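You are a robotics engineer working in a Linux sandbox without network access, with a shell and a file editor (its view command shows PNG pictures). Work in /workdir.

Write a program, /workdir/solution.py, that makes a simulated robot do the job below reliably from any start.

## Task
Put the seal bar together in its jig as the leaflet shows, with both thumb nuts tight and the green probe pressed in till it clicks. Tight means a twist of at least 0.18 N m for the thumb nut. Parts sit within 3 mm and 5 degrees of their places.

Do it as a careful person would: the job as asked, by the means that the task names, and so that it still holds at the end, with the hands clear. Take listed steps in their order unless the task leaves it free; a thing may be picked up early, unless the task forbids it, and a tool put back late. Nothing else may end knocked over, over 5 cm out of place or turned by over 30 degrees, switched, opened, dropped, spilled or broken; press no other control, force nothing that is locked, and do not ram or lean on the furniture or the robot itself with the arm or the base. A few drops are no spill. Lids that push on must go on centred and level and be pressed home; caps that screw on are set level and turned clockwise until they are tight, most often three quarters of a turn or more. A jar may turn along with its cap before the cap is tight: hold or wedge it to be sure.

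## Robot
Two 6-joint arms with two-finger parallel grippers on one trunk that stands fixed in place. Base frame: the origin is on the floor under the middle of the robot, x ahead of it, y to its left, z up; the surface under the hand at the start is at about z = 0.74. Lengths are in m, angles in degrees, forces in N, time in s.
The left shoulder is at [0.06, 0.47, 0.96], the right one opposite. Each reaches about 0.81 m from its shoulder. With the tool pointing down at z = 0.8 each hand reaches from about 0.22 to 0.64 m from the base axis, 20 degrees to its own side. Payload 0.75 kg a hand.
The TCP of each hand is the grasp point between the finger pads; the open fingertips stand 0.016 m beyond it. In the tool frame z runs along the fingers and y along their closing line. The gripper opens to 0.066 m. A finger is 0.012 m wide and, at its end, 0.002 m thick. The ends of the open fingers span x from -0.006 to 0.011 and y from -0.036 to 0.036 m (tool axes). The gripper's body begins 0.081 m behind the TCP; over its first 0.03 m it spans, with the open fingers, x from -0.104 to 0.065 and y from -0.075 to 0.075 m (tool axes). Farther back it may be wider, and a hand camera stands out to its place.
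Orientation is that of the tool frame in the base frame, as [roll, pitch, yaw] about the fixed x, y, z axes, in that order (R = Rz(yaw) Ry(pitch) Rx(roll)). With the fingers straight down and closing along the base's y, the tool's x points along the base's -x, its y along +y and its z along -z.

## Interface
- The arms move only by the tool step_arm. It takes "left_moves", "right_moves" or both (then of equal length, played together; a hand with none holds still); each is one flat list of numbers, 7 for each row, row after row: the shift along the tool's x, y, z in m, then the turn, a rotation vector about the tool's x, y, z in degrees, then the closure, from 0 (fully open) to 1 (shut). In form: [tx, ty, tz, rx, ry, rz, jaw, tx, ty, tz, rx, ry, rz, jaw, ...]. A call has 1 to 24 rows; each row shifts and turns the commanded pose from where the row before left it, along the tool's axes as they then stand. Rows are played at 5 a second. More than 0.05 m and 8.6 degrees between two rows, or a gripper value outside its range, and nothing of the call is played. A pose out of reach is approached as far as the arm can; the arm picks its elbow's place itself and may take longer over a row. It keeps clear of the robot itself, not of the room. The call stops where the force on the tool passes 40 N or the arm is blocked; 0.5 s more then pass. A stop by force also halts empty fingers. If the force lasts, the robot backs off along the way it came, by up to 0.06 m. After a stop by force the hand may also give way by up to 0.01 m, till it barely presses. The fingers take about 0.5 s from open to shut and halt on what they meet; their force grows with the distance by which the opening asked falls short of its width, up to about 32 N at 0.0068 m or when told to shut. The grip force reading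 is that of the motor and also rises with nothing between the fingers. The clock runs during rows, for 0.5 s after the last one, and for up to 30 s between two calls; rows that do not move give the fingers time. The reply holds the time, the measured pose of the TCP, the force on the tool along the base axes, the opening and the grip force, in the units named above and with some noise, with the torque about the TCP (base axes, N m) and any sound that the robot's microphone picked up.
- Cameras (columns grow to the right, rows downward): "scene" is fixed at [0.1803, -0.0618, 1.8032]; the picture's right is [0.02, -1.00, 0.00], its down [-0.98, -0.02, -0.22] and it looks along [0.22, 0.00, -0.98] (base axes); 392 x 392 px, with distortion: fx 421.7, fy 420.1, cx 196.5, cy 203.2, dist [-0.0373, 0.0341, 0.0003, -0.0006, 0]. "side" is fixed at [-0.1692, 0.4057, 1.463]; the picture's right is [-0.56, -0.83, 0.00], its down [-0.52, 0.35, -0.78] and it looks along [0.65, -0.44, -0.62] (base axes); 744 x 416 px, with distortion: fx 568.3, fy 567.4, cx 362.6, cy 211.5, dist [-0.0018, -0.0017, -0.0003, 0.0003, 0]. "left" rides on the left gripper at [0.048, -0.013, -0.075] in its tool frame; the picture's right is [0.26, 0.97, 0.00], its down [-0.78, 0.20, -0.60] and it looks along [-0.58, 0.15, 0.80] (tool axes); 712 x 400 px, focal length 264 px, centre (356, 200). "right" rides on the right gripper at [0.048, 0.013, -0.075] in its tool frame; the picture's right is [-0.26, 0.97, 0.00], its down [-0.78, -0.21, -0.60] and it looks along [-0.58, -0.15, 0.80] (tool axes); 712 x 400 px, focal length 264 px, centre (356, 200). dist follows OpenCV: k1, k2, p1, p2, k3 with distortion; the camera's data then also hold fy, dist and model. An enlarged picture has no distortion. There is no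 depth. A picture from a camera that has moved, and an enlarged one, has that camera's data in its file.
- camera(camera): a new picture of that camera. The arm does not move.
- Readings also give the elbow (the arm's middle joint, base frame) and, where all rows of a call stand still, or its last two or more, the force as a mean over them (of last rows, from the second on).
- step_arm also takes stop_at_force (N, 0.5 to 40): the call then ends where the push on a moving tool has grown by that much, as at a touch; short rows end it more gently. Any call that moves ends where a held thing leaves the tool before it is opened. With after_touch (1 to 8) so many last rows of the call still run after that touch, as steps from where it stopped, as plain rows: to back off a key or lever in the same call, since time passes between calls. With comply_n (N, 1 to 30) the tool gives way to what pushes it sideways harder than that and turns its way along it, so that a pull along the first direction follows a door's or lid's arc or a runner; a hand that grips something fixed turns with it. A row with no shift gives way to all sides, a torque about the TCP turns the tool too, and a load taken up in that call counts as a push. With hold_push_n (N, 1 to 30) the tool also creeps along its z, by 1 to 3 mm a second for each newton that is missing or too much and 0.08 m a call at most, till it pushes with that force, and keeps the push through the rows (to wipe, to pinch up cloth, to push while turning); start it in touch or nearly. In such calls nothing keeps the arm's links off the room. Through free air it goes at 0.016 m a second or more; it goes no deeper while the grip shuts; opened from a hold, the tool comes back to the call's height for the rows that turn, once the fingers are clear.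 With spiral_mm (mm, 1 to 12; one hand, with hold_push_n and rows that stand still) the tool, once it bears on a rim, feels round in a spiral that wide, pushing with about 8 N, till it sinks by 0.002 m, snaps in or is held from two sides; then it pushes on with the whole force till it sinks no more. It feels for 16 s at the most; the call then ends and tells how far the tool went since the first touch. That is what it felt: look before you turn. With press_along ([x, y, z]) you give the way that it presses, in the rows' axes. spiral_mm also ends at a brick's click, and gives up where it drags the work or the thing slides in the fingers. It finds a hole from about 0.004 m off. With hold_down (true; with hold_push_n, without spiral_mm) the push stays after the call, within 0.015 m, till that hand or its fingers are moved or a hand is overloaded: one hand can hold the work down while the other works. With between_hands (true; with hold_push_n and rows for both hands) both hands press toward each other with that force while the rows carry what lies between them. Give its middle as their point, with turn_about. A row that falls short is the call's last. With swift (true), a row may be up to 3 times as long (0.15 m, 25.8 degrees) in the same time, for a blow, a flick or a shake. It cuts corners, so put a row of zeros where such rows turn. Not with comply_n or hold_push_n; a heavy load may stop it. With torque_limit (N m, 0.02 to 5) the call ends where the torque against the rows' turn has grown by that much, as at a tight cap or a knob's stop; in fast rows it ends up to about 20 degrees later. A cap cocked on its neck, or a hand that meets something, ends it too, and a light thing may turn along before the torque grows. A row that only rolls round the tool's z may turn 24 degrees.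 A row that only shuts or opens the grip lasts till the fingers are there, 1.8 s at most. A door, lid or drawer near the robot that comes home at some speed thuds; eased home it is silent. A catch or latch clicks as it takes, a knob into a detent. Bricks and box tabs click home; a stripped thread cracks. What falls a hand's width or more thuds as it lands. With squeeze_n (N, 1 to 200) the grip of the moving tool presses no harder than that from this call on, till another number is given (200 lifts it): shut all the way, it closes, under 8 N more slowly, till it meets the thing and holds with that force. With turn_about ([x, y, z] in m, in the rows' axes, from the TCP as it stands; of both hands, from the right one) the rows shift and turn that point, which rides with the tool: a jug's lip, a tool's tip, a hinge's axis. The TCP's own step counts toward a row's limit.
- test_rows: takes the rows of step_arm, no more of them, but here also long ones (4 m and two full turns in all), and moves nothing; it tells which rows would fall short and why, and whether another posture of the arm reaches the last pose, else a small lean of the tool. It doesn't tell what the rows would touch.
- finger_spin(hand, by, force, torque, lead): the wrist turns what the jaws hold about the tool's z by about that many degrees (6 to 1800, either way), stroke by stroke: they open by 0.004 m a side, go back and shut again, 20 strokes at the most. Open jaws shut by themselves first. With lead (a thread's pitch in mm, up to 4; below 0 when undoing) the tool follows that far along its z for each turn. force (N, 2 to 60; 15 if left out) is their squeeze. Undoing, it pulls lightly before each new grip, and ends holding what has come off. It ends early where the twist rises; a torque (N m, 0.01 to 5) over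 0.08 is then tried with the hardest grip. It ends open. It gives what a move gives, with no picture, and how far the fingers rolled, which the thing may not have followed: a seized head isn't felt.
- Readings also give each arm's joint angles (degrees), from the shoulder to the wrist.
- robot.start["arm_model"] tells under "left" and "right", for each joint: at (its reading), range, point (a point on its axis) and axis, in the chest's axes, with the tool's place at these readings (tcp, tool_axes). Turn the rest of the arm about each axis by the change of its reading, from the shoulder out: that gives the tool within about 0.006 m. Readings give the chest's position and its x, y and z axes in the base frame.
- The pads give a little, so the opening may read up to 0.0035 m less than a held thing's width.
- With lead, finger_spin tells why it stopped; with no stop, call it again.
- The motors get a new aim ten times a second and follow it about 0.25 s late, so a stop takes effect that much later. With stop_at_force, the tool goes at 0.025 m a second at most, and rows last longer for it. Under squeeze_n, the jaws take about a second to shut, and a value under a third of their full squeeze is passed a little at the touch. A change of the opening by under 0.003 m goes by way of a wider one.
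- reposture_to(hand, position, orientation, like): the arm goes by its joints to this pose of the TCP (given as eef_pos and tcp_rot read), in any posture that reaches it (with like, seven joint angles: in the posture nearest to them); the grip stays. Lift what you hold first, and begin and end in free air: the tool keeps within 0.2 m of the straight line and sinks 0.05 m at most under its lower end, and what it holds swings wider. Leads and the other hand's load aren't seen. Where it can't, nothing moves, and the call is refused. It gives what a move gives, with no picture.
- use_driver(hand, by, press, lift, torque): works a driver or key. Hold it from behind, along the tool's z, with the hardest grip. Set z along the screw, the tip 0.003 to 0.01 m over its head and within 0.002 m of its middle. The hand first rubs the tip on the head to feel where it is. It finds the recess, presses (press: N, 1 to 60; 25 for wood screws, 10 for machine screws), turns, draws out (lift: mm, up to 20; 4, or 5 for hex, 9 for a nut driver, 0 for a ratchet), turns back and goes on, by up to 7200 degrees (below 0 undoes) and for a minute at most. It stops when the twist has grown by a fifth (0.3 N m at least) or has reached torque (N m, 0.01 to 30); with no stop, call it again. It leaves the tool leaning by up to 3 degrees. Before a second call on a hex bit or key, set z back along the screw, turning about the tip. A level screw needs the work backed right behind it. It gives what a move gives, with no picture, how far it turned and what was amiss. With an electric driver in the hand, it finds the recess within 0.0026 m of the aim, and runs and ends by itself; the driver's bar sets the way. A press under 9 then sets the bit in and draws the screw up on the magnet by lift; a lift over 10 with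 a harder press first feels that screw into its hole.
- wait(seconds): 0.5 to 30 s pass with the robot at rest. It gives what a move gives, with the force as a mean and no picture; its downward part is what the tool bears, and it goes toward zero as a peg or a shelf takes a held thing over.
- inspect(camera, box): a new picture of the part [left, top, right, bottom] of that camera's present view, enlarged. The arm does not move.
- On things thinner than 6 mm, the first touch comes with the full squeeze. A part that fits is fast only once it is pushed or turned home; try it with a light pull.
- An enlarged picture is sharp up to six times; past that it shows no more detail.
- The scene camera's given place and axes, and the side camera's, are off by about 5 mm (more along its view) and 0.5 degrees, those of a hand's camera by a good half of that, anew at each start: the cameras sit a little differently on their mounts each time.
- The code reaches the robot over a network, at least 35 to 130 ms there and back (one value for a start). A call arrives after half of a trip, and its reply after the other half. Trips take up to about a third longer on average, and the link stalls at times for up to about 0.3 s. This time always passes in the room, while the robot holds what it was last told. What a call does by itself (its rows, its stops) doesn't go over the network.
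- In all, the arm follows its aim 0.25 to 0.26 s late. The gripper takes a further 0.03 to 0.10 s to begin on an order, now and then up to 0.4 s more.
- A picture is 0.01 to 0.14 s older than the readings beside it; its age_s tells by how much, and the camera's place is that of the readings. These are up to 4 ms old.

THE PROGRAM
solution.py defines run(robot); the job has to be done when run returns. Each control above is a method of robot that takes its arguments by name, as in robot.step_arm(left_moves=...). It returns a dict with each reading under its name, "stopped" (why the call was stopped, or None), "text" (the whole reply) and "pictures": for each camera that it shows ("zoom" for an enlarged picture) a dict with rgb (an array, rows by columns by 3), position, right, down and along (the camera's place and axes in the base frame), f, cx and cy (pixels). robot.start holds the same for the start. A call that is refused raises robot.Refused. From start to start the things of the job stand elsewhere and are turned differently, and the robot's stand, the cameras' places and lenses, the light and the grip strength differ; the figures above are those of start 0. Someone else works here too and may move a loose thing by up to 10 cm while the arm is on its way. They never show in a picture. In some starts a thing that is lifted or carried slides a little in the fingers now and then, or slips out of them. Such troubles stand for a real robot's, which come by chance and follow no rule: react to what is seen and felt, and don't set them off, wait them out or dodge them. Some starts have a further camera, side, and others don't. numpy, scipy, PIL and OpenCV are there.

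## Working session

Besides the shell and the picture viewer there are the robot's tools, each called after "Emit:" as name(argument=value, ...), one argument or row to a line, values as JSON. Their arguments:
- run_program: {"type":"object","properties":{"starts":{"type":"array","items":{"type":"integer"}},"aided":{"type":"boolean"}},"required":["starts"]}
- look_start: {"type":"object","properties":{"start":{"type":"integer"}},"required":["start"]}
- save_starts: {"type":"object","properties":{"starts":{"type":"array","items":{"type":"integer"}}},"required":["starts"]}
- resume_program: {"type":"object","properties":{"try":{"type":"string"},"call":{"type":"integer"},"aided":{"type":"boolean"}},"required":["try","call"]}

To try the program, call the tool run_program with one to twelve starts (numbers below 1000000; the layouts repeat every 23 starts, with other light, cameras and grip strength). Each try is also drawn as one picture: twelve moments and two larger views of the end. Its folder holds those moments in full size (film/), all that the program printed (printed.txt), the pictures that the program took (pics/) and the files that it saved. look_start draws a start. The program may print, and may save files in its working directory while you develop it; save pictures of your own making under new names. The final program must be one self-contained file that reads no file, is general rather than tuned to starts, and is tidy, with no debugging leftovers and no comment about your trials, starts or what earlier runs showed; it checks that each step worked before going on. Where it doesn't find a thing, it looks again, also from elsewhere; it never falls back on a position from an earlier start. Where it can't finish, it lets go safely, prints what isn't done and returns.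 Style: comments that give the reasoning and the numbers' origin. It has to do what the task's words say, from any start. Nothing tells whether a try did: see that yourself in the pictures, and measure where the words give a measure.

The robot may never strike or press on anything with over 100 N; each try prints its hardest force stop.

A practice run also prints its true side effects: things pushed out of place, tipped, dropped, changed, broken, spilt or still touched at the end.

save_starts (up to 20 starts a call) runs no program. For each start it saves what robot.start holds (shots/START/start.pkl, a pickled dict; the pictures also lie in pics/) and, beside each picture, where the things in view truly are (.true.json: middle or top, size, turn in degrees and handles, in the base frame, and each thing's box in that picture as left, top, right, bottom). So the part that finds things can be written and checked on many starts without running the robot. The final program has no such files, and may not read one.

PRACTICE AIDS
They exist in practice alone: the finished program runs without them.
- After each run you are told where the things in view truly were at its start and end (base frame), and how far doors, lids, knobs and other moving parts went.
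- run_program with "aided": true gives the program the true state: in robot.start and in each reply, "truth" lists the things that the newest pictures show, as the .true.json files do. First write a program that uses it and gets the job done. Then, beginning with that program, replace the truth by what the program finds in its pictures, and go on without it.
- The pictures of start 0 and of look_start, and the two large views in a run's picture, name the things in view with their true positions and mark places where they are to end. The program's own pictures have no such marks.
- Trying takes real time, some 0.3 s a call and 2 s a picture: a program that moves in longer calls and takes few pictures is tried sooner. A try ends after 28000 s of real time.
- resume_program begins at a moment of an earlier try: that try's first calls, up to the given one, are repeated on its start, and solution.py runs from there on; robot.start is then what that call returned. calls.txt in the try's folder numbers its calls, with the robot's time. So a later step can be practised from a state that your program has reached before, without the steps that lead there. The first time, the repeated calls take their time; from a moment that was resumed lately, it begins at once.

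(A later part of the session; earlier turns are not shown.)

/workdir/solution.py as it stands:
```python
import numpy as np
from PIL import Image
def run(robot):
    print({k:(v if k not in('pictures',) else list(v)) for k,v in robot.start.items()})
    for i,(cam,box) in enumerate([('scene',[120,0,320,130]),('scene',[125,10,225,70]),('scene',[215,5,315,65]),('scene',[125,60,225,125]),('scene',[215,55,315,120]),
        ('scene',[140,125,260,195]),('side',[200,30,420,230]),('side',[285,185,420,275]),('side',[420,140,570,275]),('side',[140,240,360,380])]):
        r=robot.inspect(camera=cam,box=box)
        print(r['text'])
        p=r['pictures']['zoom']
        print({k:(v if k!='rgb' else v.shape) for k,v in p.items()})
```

View /workdir/v/scenes0.png

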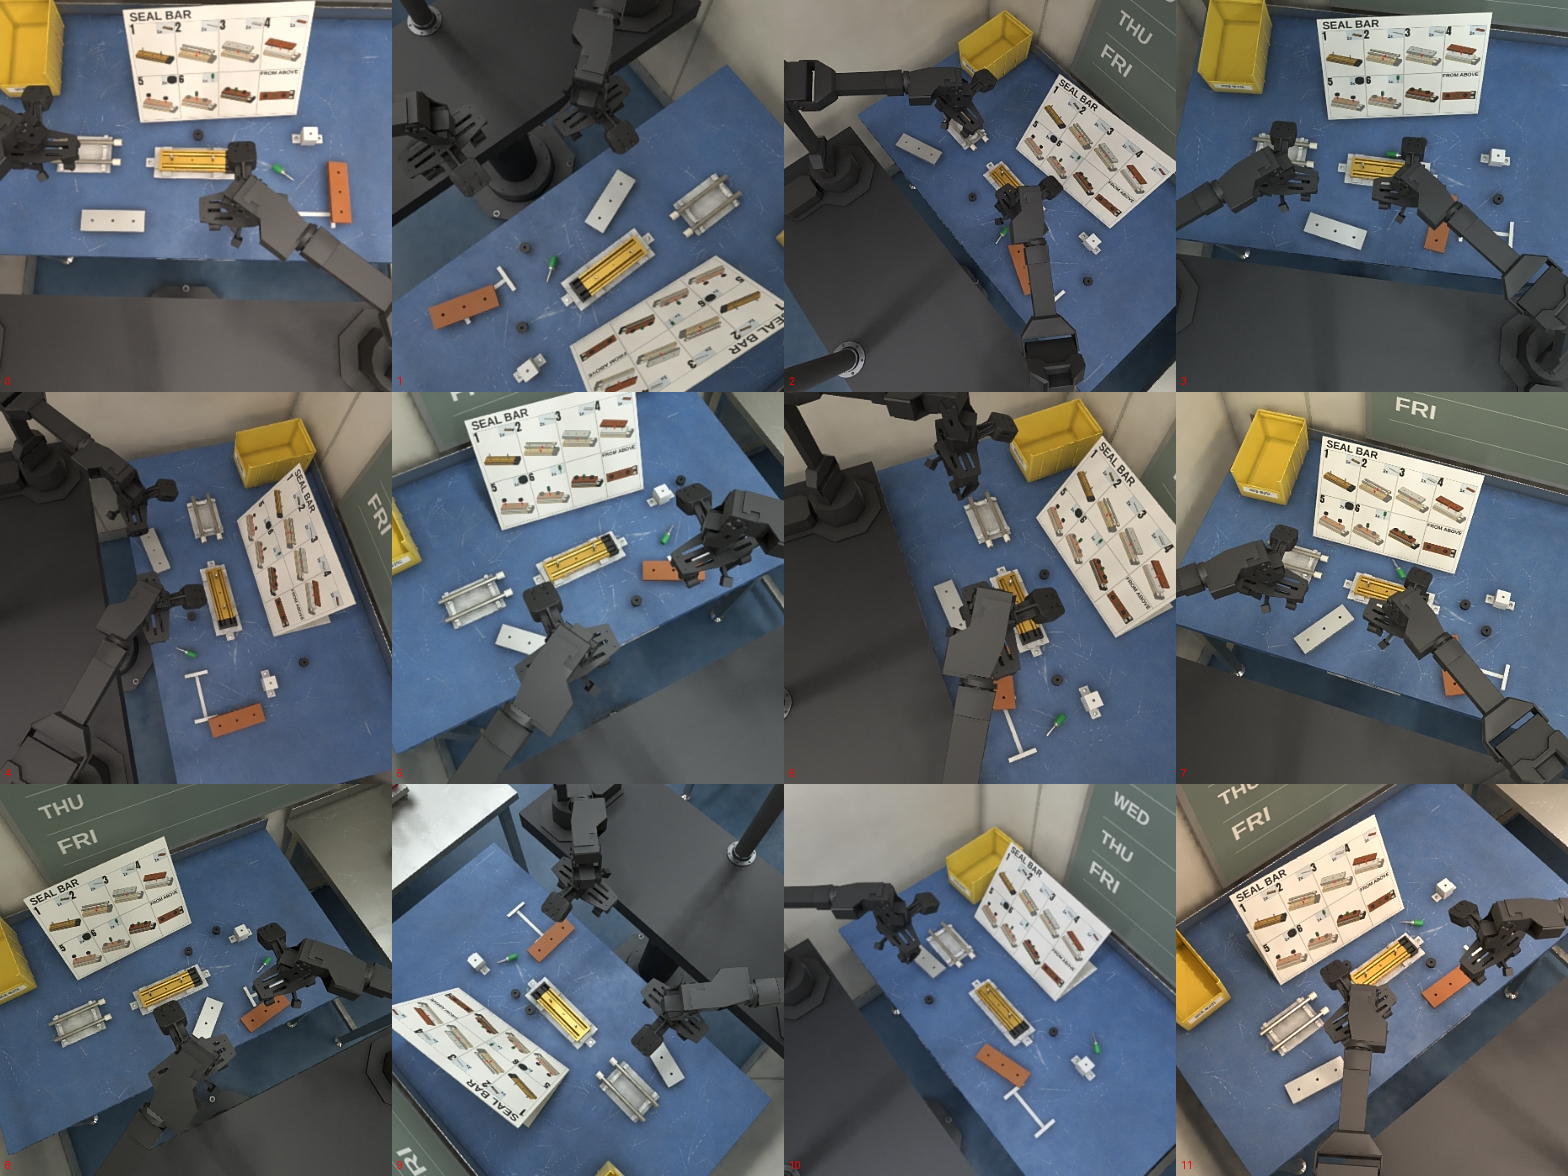

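View /workdir/v/scenes1.png

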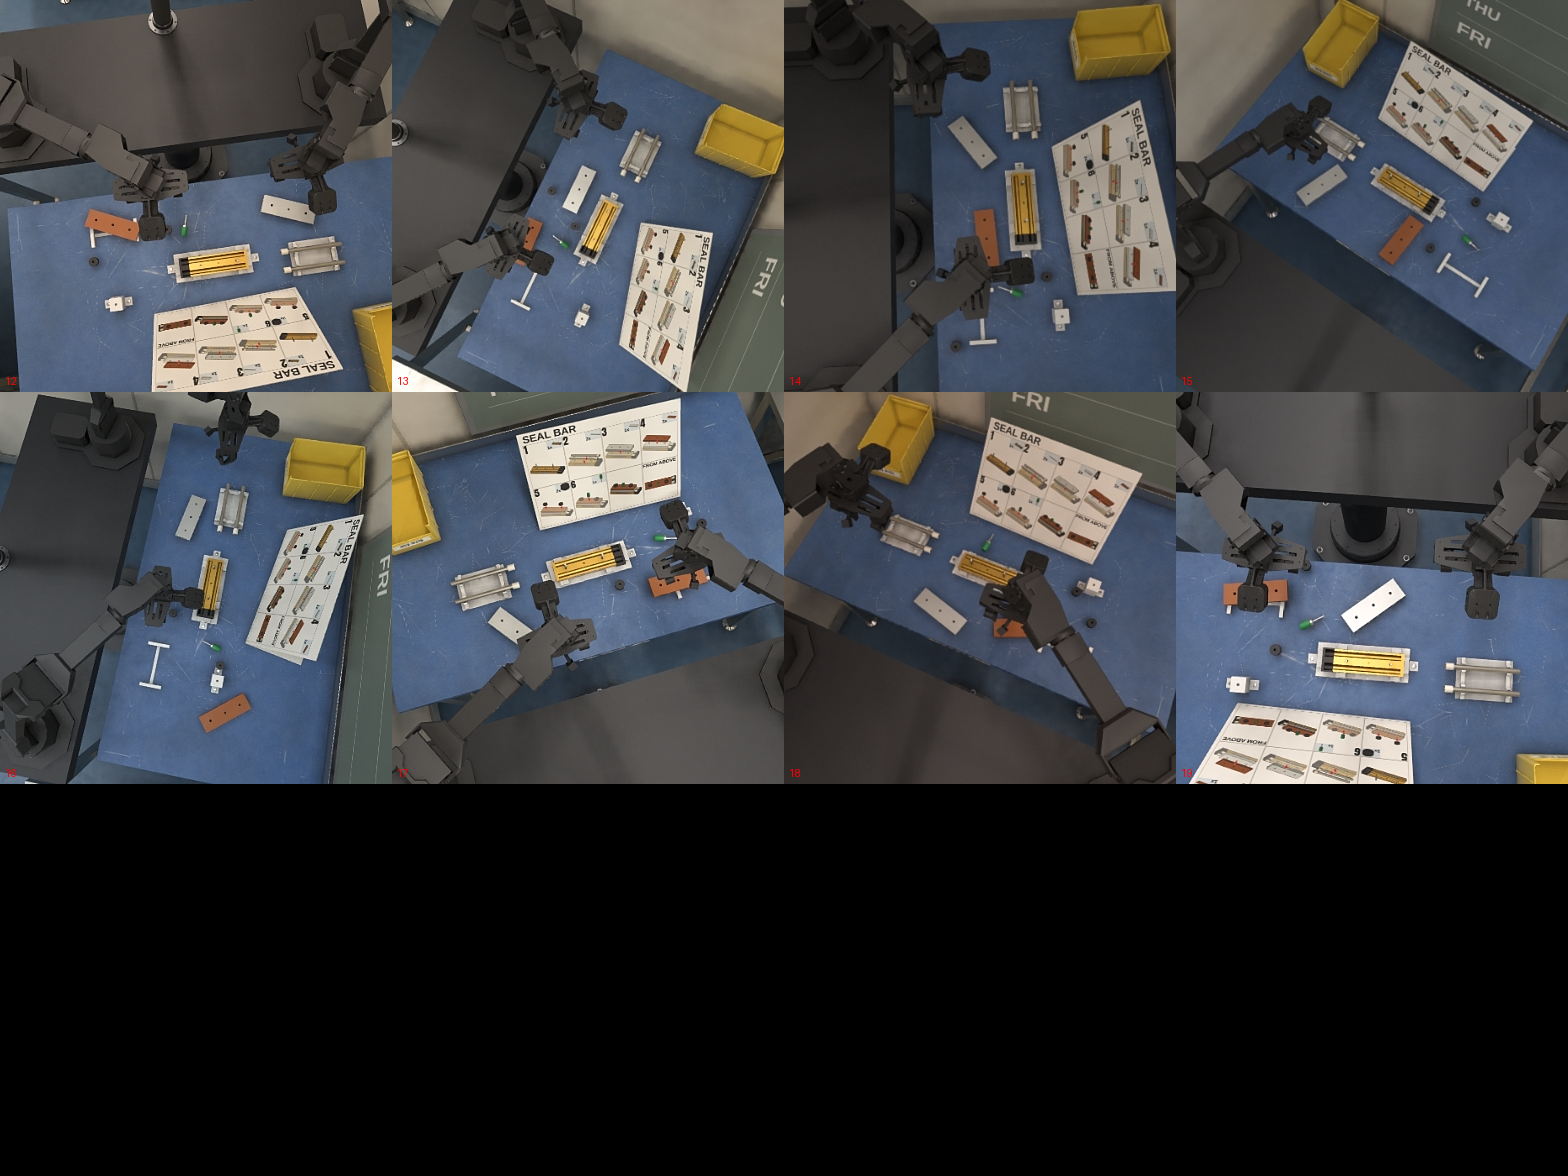

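```bash
cd /workdir; python3 -c "
import json,pickle,numpy as np
for s in range(20):
    d=pickle.load(open(f'shots/{s}/start.pkl','rb'))
    T={}
    for c in d['pictures']:
        for t in json.load(open(f'shots/{s}/pics/000_{c}.true.json'))['things']:
            T[(t['name'],tuple(t['centre']))]=t
    m=d['arm_model']
    ch=np.array(d['chest position'])
    L=np.array(m['left']['point'][1])+ch;R=np.array(m['right']['point'][1])+ch
    out=''
    for k in sorted(T):
        if k[0] in('leaflet','small rusk box','parts bin'):continue
        c=np.array(k[1]); out+=' %s %.2f/%.2f'%(k[0].split()[-1][:4],np.linalg.norm((c-L)[:2]),np.linalg.norm((c-R)[:2]))
    print(s,L,R,out)
    print('     ',d['left_joint angles'],d['right_joint angles'],d['left_tcp_rot'],d['right_tcp_rot'],d['pictures']['side']['position'],d['pictures']['side']['f'])
"
```

```text
0 [0.0599 0.47   0.9599] [ 0.0599 -0.47    0.9599]  heat 0.51/0.85 heat 0.56/0.88 clam 0.43/0.70 plat 0.97/0.40 bar 0.70/0.63 prob 0.86/0.48 nut 0.69/0.44 nut 0.75/0.69
      [31.4, 18.1, 0.0, 80.1, 0.0, 83.1, 31.2] [51.5, 14.2, 0.0, 80.8, 0.0, 86.2, 51.1] [179.3, -1.1, 179.9] [-179.0, -0.8, -179.7] [-0.1692  0.4057  1.463 ] 568.3
1 [0.0599 0.4699 0.9601] [ 0.0599 -0.4701  0.9601]  heat 0.54/0.91 heat 0.59/0.95 clam 0.53/0.69 plat 0.89/0.41 bar 0.70/0.70 prob 0.73/0.56 nut 0.70/0.49 nut 0.88/0.55
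      [51.5, 15.1, 0.0, 82.1, 0.1, 84.0, 51.2] [59.9, 10.3, 0.0, 72.5, 0.0, 98.5, 59.5] [179.1, -0.8, 179.7] [-179.0, -0.6, -179.7] [-0.0268 -0.6961  1.8899] 568.3
2 [0.06   0.4699 0.96  ] [ 0.06   -0.4701  0.96  ]  heat 0.42/0.95 heat 0.47/0.98 clam 0.26/0.94 plat 0.64/0.45 bar 0.56/0.71 prob 0.54/0.56 nut 0.42/0.70 nut 0.84/0.44
      [28.7, 6.3, 0.0, 91.0, 0.0, 83.8, 28.6] [57.8, 44.0, 0.0, 41.6, 0.0, 95.7, 57.3] [179.4, -0.9, 179.9] [-178.9, -0.7, -179.6] [ 0.5906 -0.5014  1.5401] 393.9
3 [0.06   0.4703 0.9599] [ 0.06   -0.4697  0.9599]  heat 0.47/0.82 heat 0.52/0.85 clam 0.47/0.59 plat 0.74/0.40 bar 0.67/0.59 prob 0.72/0.61 nut 0.91/0.39 nut 0.79/0.61
      [50.8, 10.9, 0.0, 80.2, 0.0, 90.2, 50.6] [53.0, 21.5, 0.0, 75.0, 0.0, 84.8, 52.6] [179.0, -0.8, 179.8] [-179.0, -0.7, -179.7] [ 0.1773 -1.352   1.8196] 568.3
4 [0.0599 0.47   0.96  ] [ 0.0599 -0.47    0.96  ]  heat 0.51/0.85 heat 0.56/0.88 clam 0.42/0.70 plat 0.98/0.42 bar 0.70/0.63 prob 0.73/0.42 nut 0.66/0.53 nut 1.02/0.68
      [51.3, 14.3, 0.0, 83.8, 0.1, 83.2, 51.1] [51.8, 15.7, 0.0, 77.5, 0.0, 88.1, 51.4] [179.1, -0.8, 179.9] [-178.9, -0.8, -179.7] [-0.1576 -0.8594  2.2439] 568.3
5 [0.0599 0.4697 0.9599] [ 0.0599 -0.4703  0.9599]  heat 0.56/0.87 heat 0.61/0.91 clam 0.47/0.73 plat 0.81/0.43 bar 0.73/0.66 prob 0.90/0.51 nut 0.69/0.49 nut 1.08/0.61
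      [59.6, 8.4, 0.0, 75.4, 0.1, 97.4, 59.4] [50.2, 6.7, 0.0, 77.9, 0.0, 96.5, 49.9] [178.9, -0.7, 179.9] [-179.1, -0.7, -179.8] [ 0.1972 -0.7738  1.4484] 551.3
6 [0.0599 0.47   0.9599] [ 0.0599 -0.47    0.9599]  heat 0.38/0.89 heat 0.43/0.91 clam 0.41/0.62 plat 0.63/0.44 bar 0.56/0.64 prob 0.80/0.39 nut 0.74/0.49 nut 0.59/0.75
      [38.8, 0.9, 0.0, 83.3, 0.0, 96.9, 38.7] [60.6, 17.4, 0.0, 62.6, 0.0, 101.2, 60.4] [179.3, -0.8, -180.0] [-179.0, -0.6, -179.8] [-0.0201 -0.8116  2.2338] 568.3
7 [0.0601 0.47   0.9599] [ 0.0601 -0.47    0.9599]  heat 0.51/0.85 heat 0.56/0.88 clam 0.49/0.65 plat 0.79/0.39 bar 0.70/0.63 prob 0.75/0.70 nut 0.91/0.47 nut 0.88/0.55
      [50.6, 9.8, 0.0, 80.8, 0.0, 90.8, 50.4] [52.4, 19.0, 0.0, 75.5, 0.1, 86.8, 52.1] [179.0, -0.8, 179.9] [-179.0, -0.8, -179.8] [ 0.2003 -0.7245  1.3552] 528.8
8 [0.06   0.4698 0.96  ] [ 0.06   -0.4702  0.96  ]  heat 0.54/0.91 heat 0.59/0.95 clam 0.64/0.56 plat 0.78/0.40 bar 0.70/0.70 prob 0.90/0.49 nut 0.84/0.71 nut 0.94/0.68
      [61.5, 26.0, 0.0, 48.4, 0.1, 106.9, 61.3] [41.2, 9.9, 0.0, 81.8, 0.1, 89.5, 40.8] [179.0, -0.6, 179.8] [-179.3, -0.9, -179.6] [ 0.3679 -0.4887  1.6196] 424.0
9 [0.0601 0.4698 0.9598] [ 0.0601 -0.4702  0.9598]  heat 0.51/0.85 heat 0.56/0.88 clam 0.42/0.80 plat 0.78/0.40 bar 0.70/0.63 prob 0.89/0.50 nut 0.84/0.59 nut 0.79/0.63
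      [42.9, 17.1, 0.0, 81.9, 0.0, 82.1, 42.7] [51.2, 12.7, 0.0, 80.5, 0.1, 88.0, 50.8] [179.2, -0.8, 179.9] [-179.2, -0.8, -179.7] [-0.1398  0.4857  1.3372] 516.0
10 [0.0601 0.4702 0.9601] [ 0.0601 -0.4698  0.9601]  heat 0.48/0.93 heat 0.53/0.96 clam 0.40/0.91 plat 0.66/0.52 bar 0.63/0.70 prob 0.92/0.67 nut 0.40/0.76 nut 0.79/0.66
      [39.3, 2.3, 0.0, 86.6, -0.1, 92.2, 39.1] [-26.4, 5.0, 0.0, 105.7, -0.1, 70.7, -26.3] [179.2, -0.8, 179.8] [179.5, -1.3, 179.8] [-0.0813 -0.8741  1.936 ] 568.3
11 [0.0598 0.47   0.96  ] [ 0.0598 -0.47    0.96  ]  heat 0.49/0.89 heat 0.54/0.92 clam 0.35/0.87 plat 0.65/0.48 bar 0.66/0.66 prob 0.81/0.61 nut 0.69/0.53 nut 0.66/0.77
      [40.6, 8.0, 0.0, 88.7, 0.0, 84.5, 40.4] [61.3, 21.8, 0.0, 62.4, -0.1, 97.1, 61.0] [179.2, -0.9, 179.8] [-178.9, -0.5, -179.7] [ 0.5525 -0.4726  1.5139] 460.4
12 [0.0601 0.4701 0.9598] [ 0.0601 -0.4699  0.9598]  heat 0.48/0.93 heat 0.53/0.96 clam 0.38/0.84 plat 0.77/0.39 bar 0.63/0.70 prob 0.60/0.57 nut 0.64/0.53 nut 0.87/0.45
      [38.5, -0.3, 0.0, 99.6, 0.0, 81.8, 38.4] [54.4, 28.3, 0.0, 58.3, 0.1, 94.8, 54.1] [179.3, -0.9, 180.0] [-179.0, -0.8, -179.7] [-0.142  -1.2504  1.7544] 568.3
13 [0.0601 0.4699 0.9598] [ 0.0601 -0.4701  0.9598]  heat 0.49/0.89 heat 0.54/0.92 clam 0.51/0.66 plat 0.67/0.42 bar 0.66/0.66 prob 0.67/0.52 nut 0.50/0.58 nut 0.63/0.59
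      [39.6, 4.1, 0.0, 80.7, 0.0, 96.4, 39.4] [52.1, 17.3, 0.0, 74.0, 0.0, 90.0, 51.8] [179.2, -0.9, 179.9] [-179.0, -0.8, -179.8] [-0.1544  0.412   1.5745] 568.3
14 [0.06   0.47   0.9601] [ 0.06   -0.47    0.9601]  heat 0.49/0.89 heat 0.54/0.92 clam 0.43/0.75 plat 0.65/0.53 bar 0.66/0.66 prob 0.80/0.48 nut 0.86/0.29 nut 0.83/0.59
      [49.9, 6.3, 0.0, 77.2, 0.1, 97.6, 49.7] [42.5, 15.2, 0.0, 84.2, 0.1, 81.9, 42.1] [179.2, -0.8, 179.9] [-179.2, -0.9, -179.7] [-0.1241 -0.9002  2.1849] 568.3
15 [0.0601 0.4699 0.96  ] [ 0.0601 -0.4701  0.96  ]  heat 0.52/1.00 heat 0.57/1.03 clam 0.40/0.89 plat 0.58/0.63 bar 0.63/0.77 prob 0.79/0.58 nut 0.66/0.58 nut 0.83/0.71
      [17.9, 5.1, 0.0, 90.0, 0.1, 86.0, 17.8] [-29.2, 2.9, 0.0, 100.0, -0.1, 78.6, -29.1] [179.8, -1.0, 179.9] [179.3, -1.3, 179.8] [-0.0375 -0.6535  1.6581] 454.3
16 [0.0601 0.4699 0.9599] [ 0.0601 -0.4701  0.9599]  heat 0.43/0.91 heat 0.48/0.93 clam 0.35/0.81 plat 0.96/0.55 bar 0.59/0.67 prob 0.75/0.56 nut 0.61/0.52 nut 0.82/0.57
      [13.8, 8.7, 0.0, 83.7, 0.0, 88.7, 13.7] [55.4, 32.7, 0.0, 61.7, 0.1, 87.0, 54.9] [179.8, -1.0, 180.0] [-178.8, -0.8, -179.5] [-0.2538 -0.8084  1.7336] 568.3
17 [0.06   0.4699 0.96  ] [ 0.06   -0.4701  0.96  ]  heat 0.51/0.85 heat 0.56/0.88 clam 0.44/0.74 plat 0.82/0.40 bar 0.70/0.63 prob 0.89/0.51 nut 0.70/0.52 nut 0.99/0.50
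      [60.4, 15.8, 0.0, 70.2, 0.1, 95.2, 60.2] [40.3, 6.4, 0.0, 81.1, 0.1, 93.8, 40.1] [178.9, -0.6, 179.9] [-179.2, -1.0, -179.8] [0.2263 0.5177 1.5942] 430.9
18 [0.0601 0.47   0.96  ] [ 0.0601 -0.47    0.96  ]  heat 0.48/0.93 heat 0.53/0.96 clam 0.44/0.68 plat 0.66/0.51 bar 0.63/0.70 prob 0.67/0.80 nut 0.86/0.48 nut 0.84/0.58
      [24.2, 6.6, 0.0, 81.5, 0.0, 93.2, 24.1] [54.7, 29.7, 0.0, 58.6, 0.0, 93.1, 54.3] [179.5, -1.1, 179.9] [-178.9, -0.8, -179.7] [ 0.6599 -0.5453  1.4859] 444.0
19 [0.0601 0.4702 0.96  ] [ 0.0601 -0.4698  0.96  ]  heat 0.53/0.96 heat 0.58/0.99 clam 0.55/0.65 plat 0.79/0.43 bar 0.66/0.73 prob 0.70/0.57 nut 0.65/0.45 nut 0.81/0.59
      [35.0, 8.6, 0.0, 84.6, 0.0, 88.1, 34.9] [44.9, 24.1, 0.0, 75.8, 0.0, 81.4, 44.5] [179.3, -1.0, 180.0] [-179.1, -0.9, -179.7] [0.1115 0.4719 1.6383] 568.3
```

```bash
cd /workdir; mkdir -p src; cat > src/x0.py <<'EOF'
import numpy as np, time, pickle
from scipy.spatial.transform import Rotation as Rot
def run(robot):
    def P(r,h): 
        return np.array(r[h+'_eef_pos']), Rot.from_euler('xyz',r[h+'_tcp_rot'],degrees=True).as_matrix()
    print([k for k in dir(robot) if not k.startswith('_')])
    t=time.time()
    r=robot.step_arm(left_moves=[0,0,0,0,0,0,0]*3)
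    print(time.time()-t, r.keys(), r['text'], type(r['pictures']), list(r['pictures']))
    t=time.time()
    r=robot.step_arm(left_moves=[0,0,0.01,0,0,0,0]*3)
    print(time.time()-t, r['text'], list(r['pictures']))
    t=time.time()
    r=robot.step_arm(left_moves=[0,0,0.01,0,0,0,0]*3,right_moves=[0,0,0.01,0,0,0,0]*3)
    print(time.time()-t, r['text'], list(r['pictures']))
    t=time.time()
    r=robot.wait(seconds=1)
    print(time.time()-t, r['text'], list(r['pictures']))
    t=time.time()
    r=robot.camera(camera='left')
    print(time.time()-t, r['text'], list(r['pictures']))
    t=time.time()
    r=robot.inspect(camera='left',box=[300,150,420,217])
    print(time.time()-t, r['text'], list(r['pictures']), r['pictures']['zoom']['rgb'].shape)
    t=time.time()
    r=robot.inspect(camera='left',box=[300,150,340,177])
    print(time.time()-t, r['text'], list(r['pictures']), r['pictures']['zoom']['rgb'].shape)
    t=time.time()
    r=robot.test_rows(left_moves=[-0.3,0,0,0,0,0,0])
    print(time.time()-t, r)
    for d in ([1,0,0],[-1,0,0],[0,1,0],[0,-1,0],[0,0,1],[0,0,-1]):
        p0,R0=P(robot.wait(seconds=0.5),'left')
        out=[]
        for i in range(8):
            t=time.time()
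            r=robot.step_arm(left_moves=list(np.array(d)*0.0015)+[0,0,0,0])
            p,R=P(r,'left')
            print(d,i,np.round(R0.T@(p-p0)*1000,1),r['left_joint angles'],r['left_contact_force'],round(time.time()-t,2),r['clock'])
EOF
cp src/x0.py solution.py
```

```text
(no output)
```

Emit:
run_program(
  starts=[0],
)

```text
start 0: the program ran to its end; ended at 51 s after 62 calls; force stops 0; side effects: none; picture: runs/003_start0/film.png
truly, at the start (base frame, m): cartridge heater middle [0.519, 0.24, 0.76], turned -90.0 degrees; cartridge heater middle [0.573, 0.24, 0.76], turned -90.0 degrees; heater clamp middle [0.365, 0.161, 0.748], turned 90.0 degrees; insulating plate middle [0.452, -0.414, 0.752], turned 1.0 degrees; thumb nut middle [0.601, -0.049, 0.749], turned 179.0 degrees; thumb nut middle [0.355, -0.15, 0.749], turned 122.0 degrees; temperature probe middle [0.501, -0.273, 0.749], turned 144.0 degrees; seal bar middle [0.525, -0.05, 0.778], turned -90.0 degrees
truly, at the end (base frame, m): cartridge heater middle [0.519, 0.24, 0.76], turned -90.0 degrees; cartridge heater middle [0.573, 0.24, 0.76], turned -90.0 degrees; heater clamp middle [0.365, 0.161, 0.748], turned 90.0 degrees; insulating plate middle [0.452, -0.414, 0.752], turned 1.0 degrees; thumb nut middle [0.601, -0.049, 0.749], turned 179.0 degrees; thumb nut middle [0.355, -0.15, 0.749], turned 122.0 degrees; temperature probe middle [0.501, -0.273, 0.749], turned 144.0 degrees; seal bar middle [0.525, -0.05, 0.778], turned -90.0 degrees; leaflet middle [0.748, -0.096, 0.873], turned -86.0 degrees
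9] [30.4, 20.0, 0.0, 88.9, 0.1, 72.4, 30.2] [4.3, -3.6, 0.7] 0.77 27.2
[0, 1, 0] 7 [-4.   9.7  2.8] [30.3, 20.0, 0.0, 89.2, 0.1, 72.4, 30.1] [5.9, -4.1, 0.2] 1.07 28.0
[0, -1, 0] 0 [0.  0.1 0. ] [30.2, 20.0, 0.0, 89.2, 0.1, 72.4, 30.0] [1.7, -1.1, -1.5] 0.51 29.8
[0, -1, 0] 1 [0.1 0.1 0. ] [30.2, 20.0, 0.0, 89.3, 0.1, 72.4, 30.0] [3.9, -1.8, 0.2] 0.61 30.6
[0, -1, 0] 2 [0.1 0.1 0. ] [30.2, 20.0, 0.0, 89.3, 0.1, 72.4, 30.0] [0.1, 0.2, -0.6] 0.55 31.4
[0, -1, 0] 3 [ 0.3 -0.4 -0.1] [30.3, 20.0, 0.0, 89.2, 0.1, 72.4, 30.2] [-0.5, 0.5, 0.1] 0.47 32.2
[0, -1, 0] 4 [ 0.9 -1.2 -0.8] [30.4, 20.0, 0.0, 89.2, 0.1, 72.6, 30.3] [-4.0, 4.0, -2.7] 0.99 33.0
[0, -1, 0] 5 [ 1.3 -2.8 -1. ] [30.6, 20.0, 0.0, 89.1, 0.1, 72.6, 30.5] [-5.9, 3.8, -2.1] 0.48 33.8
[0, -1, 0] 6 [ 1.5 -3.7 -1.1] [30.7, 20.0, 0.0, 89.0, 0.1, 72.6, 30.6] [-5.2, 3.7, -1.1] 0.51 34.6
[0, -1, 0] 7 [ 0.9 -5.2 -2.3] [30.9, 20.1, 0.0, 88.7, 0.1, 72.7, 30.7] [-6.3, 3.8, -0.7] 0.7 35.4
[0, 0, 1] 0 [-0.  -0.7  0.6] [31.0, 20.2, 0.0, 88.6, 0.1, 72.7, 30.8] [-5.3, 4.2, -1.4] 0.5 37.3
[0, 0, 1] 1 [-0.7 -1.3  0.6] [31.0, 20.2, 0.0, 88.6, 0.1, 72.5, 30.8] [-3.5, 2.8, 0.5] 0.95 38.1
[0, 0, 1] 2 [-1.  -1.6  2.4] [31.0, 20.5, 0.0, 88.6, 0.1, 72.4, 30.8] [-3.8, 3.8, -0.1] 0.54 38.9
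[0, 0, 1] 3 [-2.  -2.   3.5] [31.0, 20.6, 0.0, 88.5, 0.1, 72.0, 30.8] [-4.2, 2.3, 0.2] 0.49 39.7
[0, 0, 1] 4 [-2.6 -2.6  4.1] [31.0, 20.7, 0.0, 88.5, 0.1, 71.7, 30.8] [-1.2, 1.7, 0.8] 0.56 40.7
[0, 0, 1] 5 [-3.6 -3.3  4.6] [31.0, 20.7, 0.0, 88.6, 0.1, 71.4, 30.8] [-0.5, 0.4, 2.8] 0.74 41.5
[0, 0, 1] 6 [-3.3 -3.2  6.2] [31.0, 20.9, 0.0, 88.6, 0.1, 71.4, 30.8] [-1.3, 2.0, 2.1] 0.75 42.3
[0, 0, 1] 7 [-3.3 -3.3  8.2] [31.0, 21.0, 0.0, 88.9, 0.1, 70.9, 30.8] [1.6, -1.0, 2.0] 0.64 43.1
[0, 0, -1] 0 [0.6 0.1 0.2] [31.0, 21.0, 0.0, 89.0, 0.1, 71.0, 30.8] [-2.6, 1.7, -0.6] 0.6 45.0
[0, 0, -1] 1 [1.1 0.4 0.1] [31.0, 21.0, 0.0, 89.0, 0.1, 71.2, 30.8] [-0.6, 1.9, 0.0] 0.59 45.8
[0, 0, -1] 2 [1.8 1.  0. ] [31.0, 21.0, 0.0, 89.0, 0.1, 71.5, 30.8] [-3.5, 2.2, -0.4] 0.59 46.5
[0, 0, -1] 3 [ 2.   1.1 -0.1] [31.1, 21.0, 0.0, 88.9, 0.1, 71.6, 30.8] [-2.0, 1.7, -1.4] 0.68 47.6
[0, 0, -1] 4 [2.3 1.2 0. ] [31.1, 21.0, 0.0, 88.9, 0.1, 71.7, 30.8] [-0.6, 1.2, -1.4] 0.66 48.4
[0, 0, -1] 5 [ 2.7  1.4 -0.1] [31.1, 21.0, 0.0, 88.9, 0.1, 71.8, 30.9] [0.1, 0.7, -1.3] 0.97 49.1
[0, 0, -1] 6 [ 3.2  1.4 -1.5] [31.1, 21.0, 0.0, 88.7, 0.1, 72.3, 30.9] [-3.4, 2.6, -1.1] 0.5 50.0
[0, 0, -1] 7 [ 3.1  1.4 -2.9] [31.1, 21.0, 0.0, 88.4, 0.1, 72.7, 30.9] [-3.2, 2.9, -2.8] 0.58 50.8
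```

```bash
cd /workdir; d=$(ls -d runs/* | tail -1); cat $d/printed.txt | grep -v '^right_\|^chest\|elbow'; head -20 $d/calls.txt
```

```text
['Refused', 'start']
left_eef_pos: [0.4369, 0.2403, 0.9845]
left_tcp_rot: [179.2, -1.3, 179.9]
left_contact_force: [-4.4, 2.5, -1.0]
left_mean force: [-3.13, 1.8, -1.44]
left_moment: [-0.07, -0.06, -0.04]
left_finger_gap: 0.066
left_finger_force: 0.0
left_joint angles: [31.4, 18.1, 0.0, 80.1, 0.0, 83.4, 31.2]
left joints allow a turn about the tool's z of: [200.0, -140.0]
0.697293758392334 clock: 2.4
left_eef_pos: [0.4375, 0.2403, 0.9604]
left_tcp_rot: [179.5, -0.7, 179.9]
left_contact_force: [1.0, 0.0, 3.1]
left_moment: [-0.02, 0.09, -0.05]
left_finger_gap: 0.066
left_finger_force: 0.0
left_joint angles: [31.4, 18.5, 0.0, 84.1, 0.0, 78.3, 31.2]
left joints allow a turn about the tool's z of: [200.0, -140.0]
0.8881180286407471 clock: 3.6
left_eef_pos: [0.4389, 0.2394, 0.9305]
left_tcp_rot: [179.7, -0.6, 179.9]
left_contact_force: [0.4, -1.0, 2.6]
left_moment: [0.09, 0.05, -0.01]
left_finger_gap: 0.066
left_finger_force: 0.1
left_joint angles: [31.3, 20.2, 0.0, 87.4, 0.0, 73.1, 31.2]
left joints allow a turn about the tool's z of: [200.0, -140.0]
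right joints allow a turn about the tool's z of: [120.0, -220.0]
0.8545966148376465 clock: 5.2
left_eef_pos: [0.4387, 0.2395, 0.93]
left_tcp_rot: [179.6, -0.6, 179.9]
left_contact_force: [0.7, -0.2, 2.4]
left_mean force: [0.87, -0.54, 2.83]
left_moment: [0.11, 0.01, -0.04]
left_finger_gap: 0.066
left_finger_force: 0.0
left_joint angles: [31.3, 20.3, 0.0, 87.4, 0.0, 73.1, 31.2]
1.3661692142486572 taken ['left']
0.6640770435333252 5.93 times; it has an f, cx and cy of its own ['zoom'] (400, 712, 3)
0.5968837738037109 14.81 times; it has an f, cx and cy of its own ['zoom'] (400, 712, 3)
0.22492313385009766 {'stopped': None, 'text': 'left hand would fall short: row 1 (row 1: the arm is stretched; short by 0.146 m and 0.0 degrees; no clear posture reaches the last pose from here)', 'left hand would fall short': 'row 1 (row 1: the arm is stretched; short by 0.146 m and 0.0 degrees; no clear posture reaches the last pose from here)', 'pictures': {}}
[1, 0, 0] 0 [1.1 0.6 1.4] [31.3, 20.3, 0.0, 87.7, 0.0, 73.0, 31.2] [2.7, -2.1, 0.9] 0.82 7.4
[1, 0, 0] 1 [2.1 1.  2.9] [31.4, 20.3, 0.0, 88.0, 0.0, 73.0, 31.2] [4.4, -2.7, 2.0] 0.55 8.2
[1, 0, 0] 2 [3.6 2.1 5.4] [31.4, 20.3, 0.0, 88.5, 0.0, 72.7, 31.2] [5.7, -3.0, 0.1] 0.62 9.0
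[1, 0, 0] 3 [4.7 1.2 6.2] [31.5, 20.3, 0.0, 88.7, 0.0, 72.7, 31.3] [6.1, -3.4, 0.7] 0.63 9.8
[1, 0, 0] 4 [6.2 1.5 7.4] [31.6, 20.3, 0.0, 89.0, 0.0, 72.6, 31.4] [7.3, -3.5, 0.3] 0.64 10.6
[1, 0, 0] 5 [7.7 2.2 9.3] [31.6, 20.2, 0.0, 89.4, 0.0, 72.4, 31.5] [8.6, -4.2, -0.6] 1.04 11.4
[1, 0, 0] 6 [9.1 2.6 9. ] [31.7, 19.9, 0.0, 89.8, 0.0, 72.3, 31.5] [8.1, -3.3, 0.2] 0.63 12.2
[1, 0, 0] 7 [10.4  2.9  9. ] [31.7, 19.7, 0.0, 90.3, 0.0, 72.0, 31.6] [7.5, -4.0, -1.5] 0.6 13.0
[-1, 0, 0] 0 [ 0.1 -0.1  0. ] [31.7, 19.6, 0.0, 90.3, 0.0, 72.0, 31.6] [5.0, -2.1, -0.8] 0.61 14.8
[-1, 0, 0] 1 [ 0.1 -0.1 -0.1] [31.7, 19.6, 0.0, 90.3, 0.0, 72.0, 31.6] [-0.9, 0.7, -2.4] 0.63 15.7
[-1, 0, 0] 2 [-0.2 -0.6 -0.9] [31.7, 19.6, 0.0, 90.1, 0.0, 72.2, 31.6] [-3.8, 2.8, -2.9] 1.02 16.4
[-1, 0, 0] 3 [-1.  -1.1 -2.5] [31.7, 19.6, 0.0, 89.9, 0.1, 72.3, 31.6] [-5.6, 3.1, -1.9] 0.52 17.2
[-1, 0, 0] 4 [-1.9 -1.4 -4.1] [31.7, 19.6, 0.0, 89.5, 0.1, 72.5, 31.6] [-6.4, 3.1, -2.1] 0.58 18.0
[-1, 0, 0] 5 [-3.7 -2.3 -5.2] [31.7, 19.8, 0.0, 89.0, 0.1, 72.6, 31.6] [-7.1, 3.6, -1.1] 0.73 18.8
[-1, 0, 0] 6 [-3.9 -2.4 -5.4] [31.7, 19.8, 0.0, 89.0, 0.1, 72.6, 31.6] [-7.0, 4.5, -1.2] 0.55 19.6
[-1, 0, 0] 7 [-4.8 -2.8 -5.5] [31.7, 20.0, 0.0, 88.6, 0.1, 72.8, 31.4] [-6.9, 3.6, -1.3] 0.55 20.4
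[0, 1, 0] 0 [-1.4  1.2 -0.2] [31.5, 20.0, 0.0, 88.6, 0.1, 72.8, 31.2] [-5.3, 2.5, 0.3] 1.24 22.3
[0, 1, 0] 1 [-1.8  2.1 -0.3] [31.3, 20.0, 0.0, 88.5, 0.1, 72.8, 31.1] [-5.4, 2.6, -1.1] 0.69 23.2
[0, 1, 0] 2 [-2.9  3.8 -0.4] [31.1, 20.0, 0.0, 88.5, 0.1, 72.8, 30.8] [-1.3, -0.2, -0.2] 0.6 24.0
[0, 1, 0] 3 [-3.2  4.3 -0.2] [31.0, 20.0, 0.0, 88.5, 0.1, 72.8, 30.7] [0.6, -1.5, 1.7] 0.65 24.8
[0, 1, 0] 4 [-4.7  5.6  0.1] [30.8, 20.0, 0.0, 88.5, 0.1, 72.6, 30.5] [2.5, -1.9, 1.9] 0.98 25.6
[0, 1, 0] 5 [-4.7  6.8  1. ] [30.6, 20.0, 0.0, 88.7, 0.1, 72.5, 30.4] [3.2, -3.4, 1.6] 0.6 26.4
[0, 1, 0] 6 [-5.   8.8  1.9] [30.4, 20.0, 0.0, 88.9, 0.1, 72.4, 30.2] [4.3, -3.6, 0.7] 0.77 27.2
[0, 1, 0] 7 [-4.   9.7  2.8] [30.3, 20.0, 0.0, 89.2, 0.1, 72.4, 30.1] [5.9, -4.1, 0.2] 1.07 28.0
[0, -1, 0] 0 [0.  0.1 0. ] [30.2, 20.0, 0.0, 89.2, 0.1, 72.4, 30.0] [1.7, -1.1, -1.5] 0.51 29.8
[0, -1, 0] 1 [0.1 0.1 0. ] [30.2, 20.0, 0.0, 89.3, 0.1, 72.4, 30.0] [3.9, -1.8, 0.2] 0.61 30.6
[0, -1, 0] 2 [0.1 0.1 0. ] [30.2, 20.0, 0.0, 89.3, 0.1, 72.4, 30.0] [0.1, 0.2, -0.6] 0.55 31.4
[0, -1, 0] 3 [ 0.3 -0.4 -0.1] [30.3, 20.0, 0.0, 89.2, 0.1, 72.4, 30.2] [-0.5, 0.5, 0.1] 0.47 32.2
[0, -1, 0] 4 [ 0.9 -1.2 -0.8] [30.4, 20.0, 0.0, 89.2, 0.1, 72.6, 30.3] [-4.0, 4.0, -2.7] 0.99 33.0
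[0, -1, 0] 5 [ 1.3 -2.8 -1. ] [30.6, 20.0, 0.0, 89.1, 0.1, 72.6, 30.5] [-5.9, 3.8, -2.1] 0.48 33.8
[0, -1, 0] 6 [ 1.5 -3.7 -1.1] [30.7, 20.0, 0.0, 89.0, 0.1, 72.6, 30.6] [-5.2, 3.7, -1.1] 0.51 34.6
[0, -1, 0] 7 [ 0.9 -5.2 -2.3] [30.9, 20.1, 0.0, 88.7, 0.1, 72.7, 30.7] [-6.3, 3.8, -0.7] 0.7 35.4
[0, 0, 1] 0 [-0.  -0.7  0.6] [31.0, 20.2, 0.0, 88.6, 0.1, 72.7, 30.8] [-5.3, 4.2, -1.4] 0.5 37.3
[0, 0, 1] 1 [-0.7 -1.3  0.6] [31.0, 20.2, 0.0, 88.6, 0.1, 72.5, 30.8] [-3.5, 2.8, 0.5] 0.95 38.1
[0, 0, 1] 2 [-1.  -1.6  2.4] [31.0, 20.5, 0.0, 88.6, 0.1, 72.4, 30.8] [-3.8, 3.8, -0.1] 0.54 38.9
[0, 0, 1] 3 [-2.  -2.   3.5] [31.0, 20.6, 0.0, 88.5, 0.1, 72.0, 30.8] [-4.2, 2.3, 0.2] 0.49 39.7
[0, 0, 1] 4 [-2.6 -2.6  4.1] [31.0, 20.7, 0.0, 88.5, 0.1, 71.7, 30.8] [-1.2, 1.7, 0.8] 0.56 40.7
[0, 0, 1] 5 [-3.6 -3.3  4.6] [31.0, 20.7, 0.0, 88.6, 0.1, 71.4, 30.8] [-0.5, 0.4, 2.8] 0.74 41.5
[0, 0, 1] 6 [-3.3 -3.2  6.2] [31.0, 20.9, 0.0, 88.6, 0.1, 71.4, 30.8] [-1.3, 2.0, 2.1] 0.75 42.3
[0, 0, 1] 7 [-3.3 -3.3  8.2] [31.0, 21.0, 0.0, 88.9, 0.1, 70.9, 30.8] [1.6, -1.0, 2.0] 0.64 43.1
[0, 0, -1] 0 [0.6 0.1 0.2] [31.0, 21.0, 0.0, 89.0, 0.1, 71.0, 30.8] [-2.6, 1.7, -0.6] 0.6 45.0
[0, 0, -1] 1 [1.1 0.4 0.1] [31.0, 21.0, 0.0, 89.0, 0.1, 71.2, 30.8] [-0.6, 1.9, 0.0] 0.59 45.8
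[0, 0, -1] 2 [1.8 1.  0. ] [31.0, 21.0, 0.0, 89.0, 0.1, 71.5, 30.8] [-3.5, 2.2, -0.4] 0.59 46.5
[0, 0, -1] 3 [ 2.   1.1 -0.1] [31.1, 21.0, 0.0, 88.9, 0.1, 71.6, 30.8] [-2.0, 1.7, -1.4] 0.68 47.6
[0, 0, -1] 4 [2.3 1.2 0. ] [31.1, 21.0, 0.0, 88.9, 0.1, 71.7, 30.8] [-0.6, 1.2, -1.4] 0.66 48.4
[0, 0, -1] 5 [ 2.7  1.4 -0.1] [31.1, 21.0, 0.0, 88.9, 0.1, 71.8, 30.9] [0.1, 0.7, -1.3] 0.97 49.1
[0, 0, -1] 6 [ 3.2  1.4 -1.5] [31.1, 21.0, 0.0, 88.7, 0.1, 72.3, 30.9] [-3.4, 2.6, -1.1] 0.5 50.0
[0, 0, -1] 7 [ 3.1  1.4 -2.9] [31.1, 21.0, 0.0, 88.4, 0.1, 72.7, 30.9] [-3.2, 2.9, -2.8] 0.58 50.8
1 1.2 s step_arm
2 2.4 s step_arm
3 3.6 s step_arm
4 5.2 s wait
5 5.2 s camera
6 5.3 s inspect
7 5.5 s inspect
8 5.5 s test_rows
9 6.6 s wait
10 7.4 s step_arm
11 8.2 s step_arm
12 9.0 s step_arm
13 9.8 s step_arm
14 10.6 s step_arm
15 11.4 s step_arm
16 12.2 s step_arm
17 13.0 s step_arm
18 14.1 s wait
19 14.8 s step_arm
20 15.7 s step_arm
```

```bash
cd /workdir; d=$(ls -d runs/* | tail -1); grep -n 'chest axes' $d/printed.txt | cut -c1-200; head -3 $d/printed.txt | cut -c1-900; ls $d/pics | wc -l; ls $d/pics | head -30; du -sh $d; df -h /workdir | tail -1; free -g
```

```text
2:0.710674524307251 dict_keys(['stopped', 'text', 'clock', 'left_eef_pos', 'left_tcp_rot', 'left_contact_force', 'left_mean force', 'left_moment', 'left_finger_gap', 'left_finger_force', 'left_joint a
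23:chest axes: [[1.0, 0.0, 0.0], [0.0, 1.0, 0.0], [0.0, 0.0, 1.0]] <class 'dict'> []
43:chest axes: [[1.0, 0.0, 0.0], [0.0, 1.0, 0.0], [0.0, 0.0, 1.0]] []
64:chest axes: [[1.0, 0.0, 0.0], [0.0, 1.0, 0.0], [0.0, 0.0, 1.0]] []
85:chest axes: [[1.0, 0.0, 0.0], [0.0, 1.0, 0.0], [0.0, 0.0, 1.0]] []
['Refused', 'start']
0.710674524307251 dict_keys(['stopped', 'text', 'clock', 'left_eef_pos', 'left_tcp_rot', 'left_contact_force', 'left_mean force', 'left_moment', 'left_finger_gap', 'left_finger_force', 'left_joint angles', 'left_elbow', 'right_eef_pos', 'right_tcp_rot', 'right_contact_force', 'right_mean force', 'right_moment', 'right_finger_gap', 'right_finger_force', 'right_joint angles', 'right_elbow', "left joints allow a turn about the tool's z of", 'chest position', 'chest axes', 'pictures']) clock: 1.2
left_eef_pos: [0.4369, 0.2403, 0.9845]
14
000_left.json
000_left.png
000_right.json
000_right.png
000_scene.json
000_scene.png
000_side.json
000_side.png
006_left.json
006_left.png
007_zoom.json
007_zoom.png
008_zoom.json
008_zoom.png
5.2M	runs/003_start0
/dev/vda        252G  1.5G   80G   2% /
               total        used        free      shared  buff/cache   available
Mem:               3           0           3           0           0           3
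Swap:              0           0           0
```

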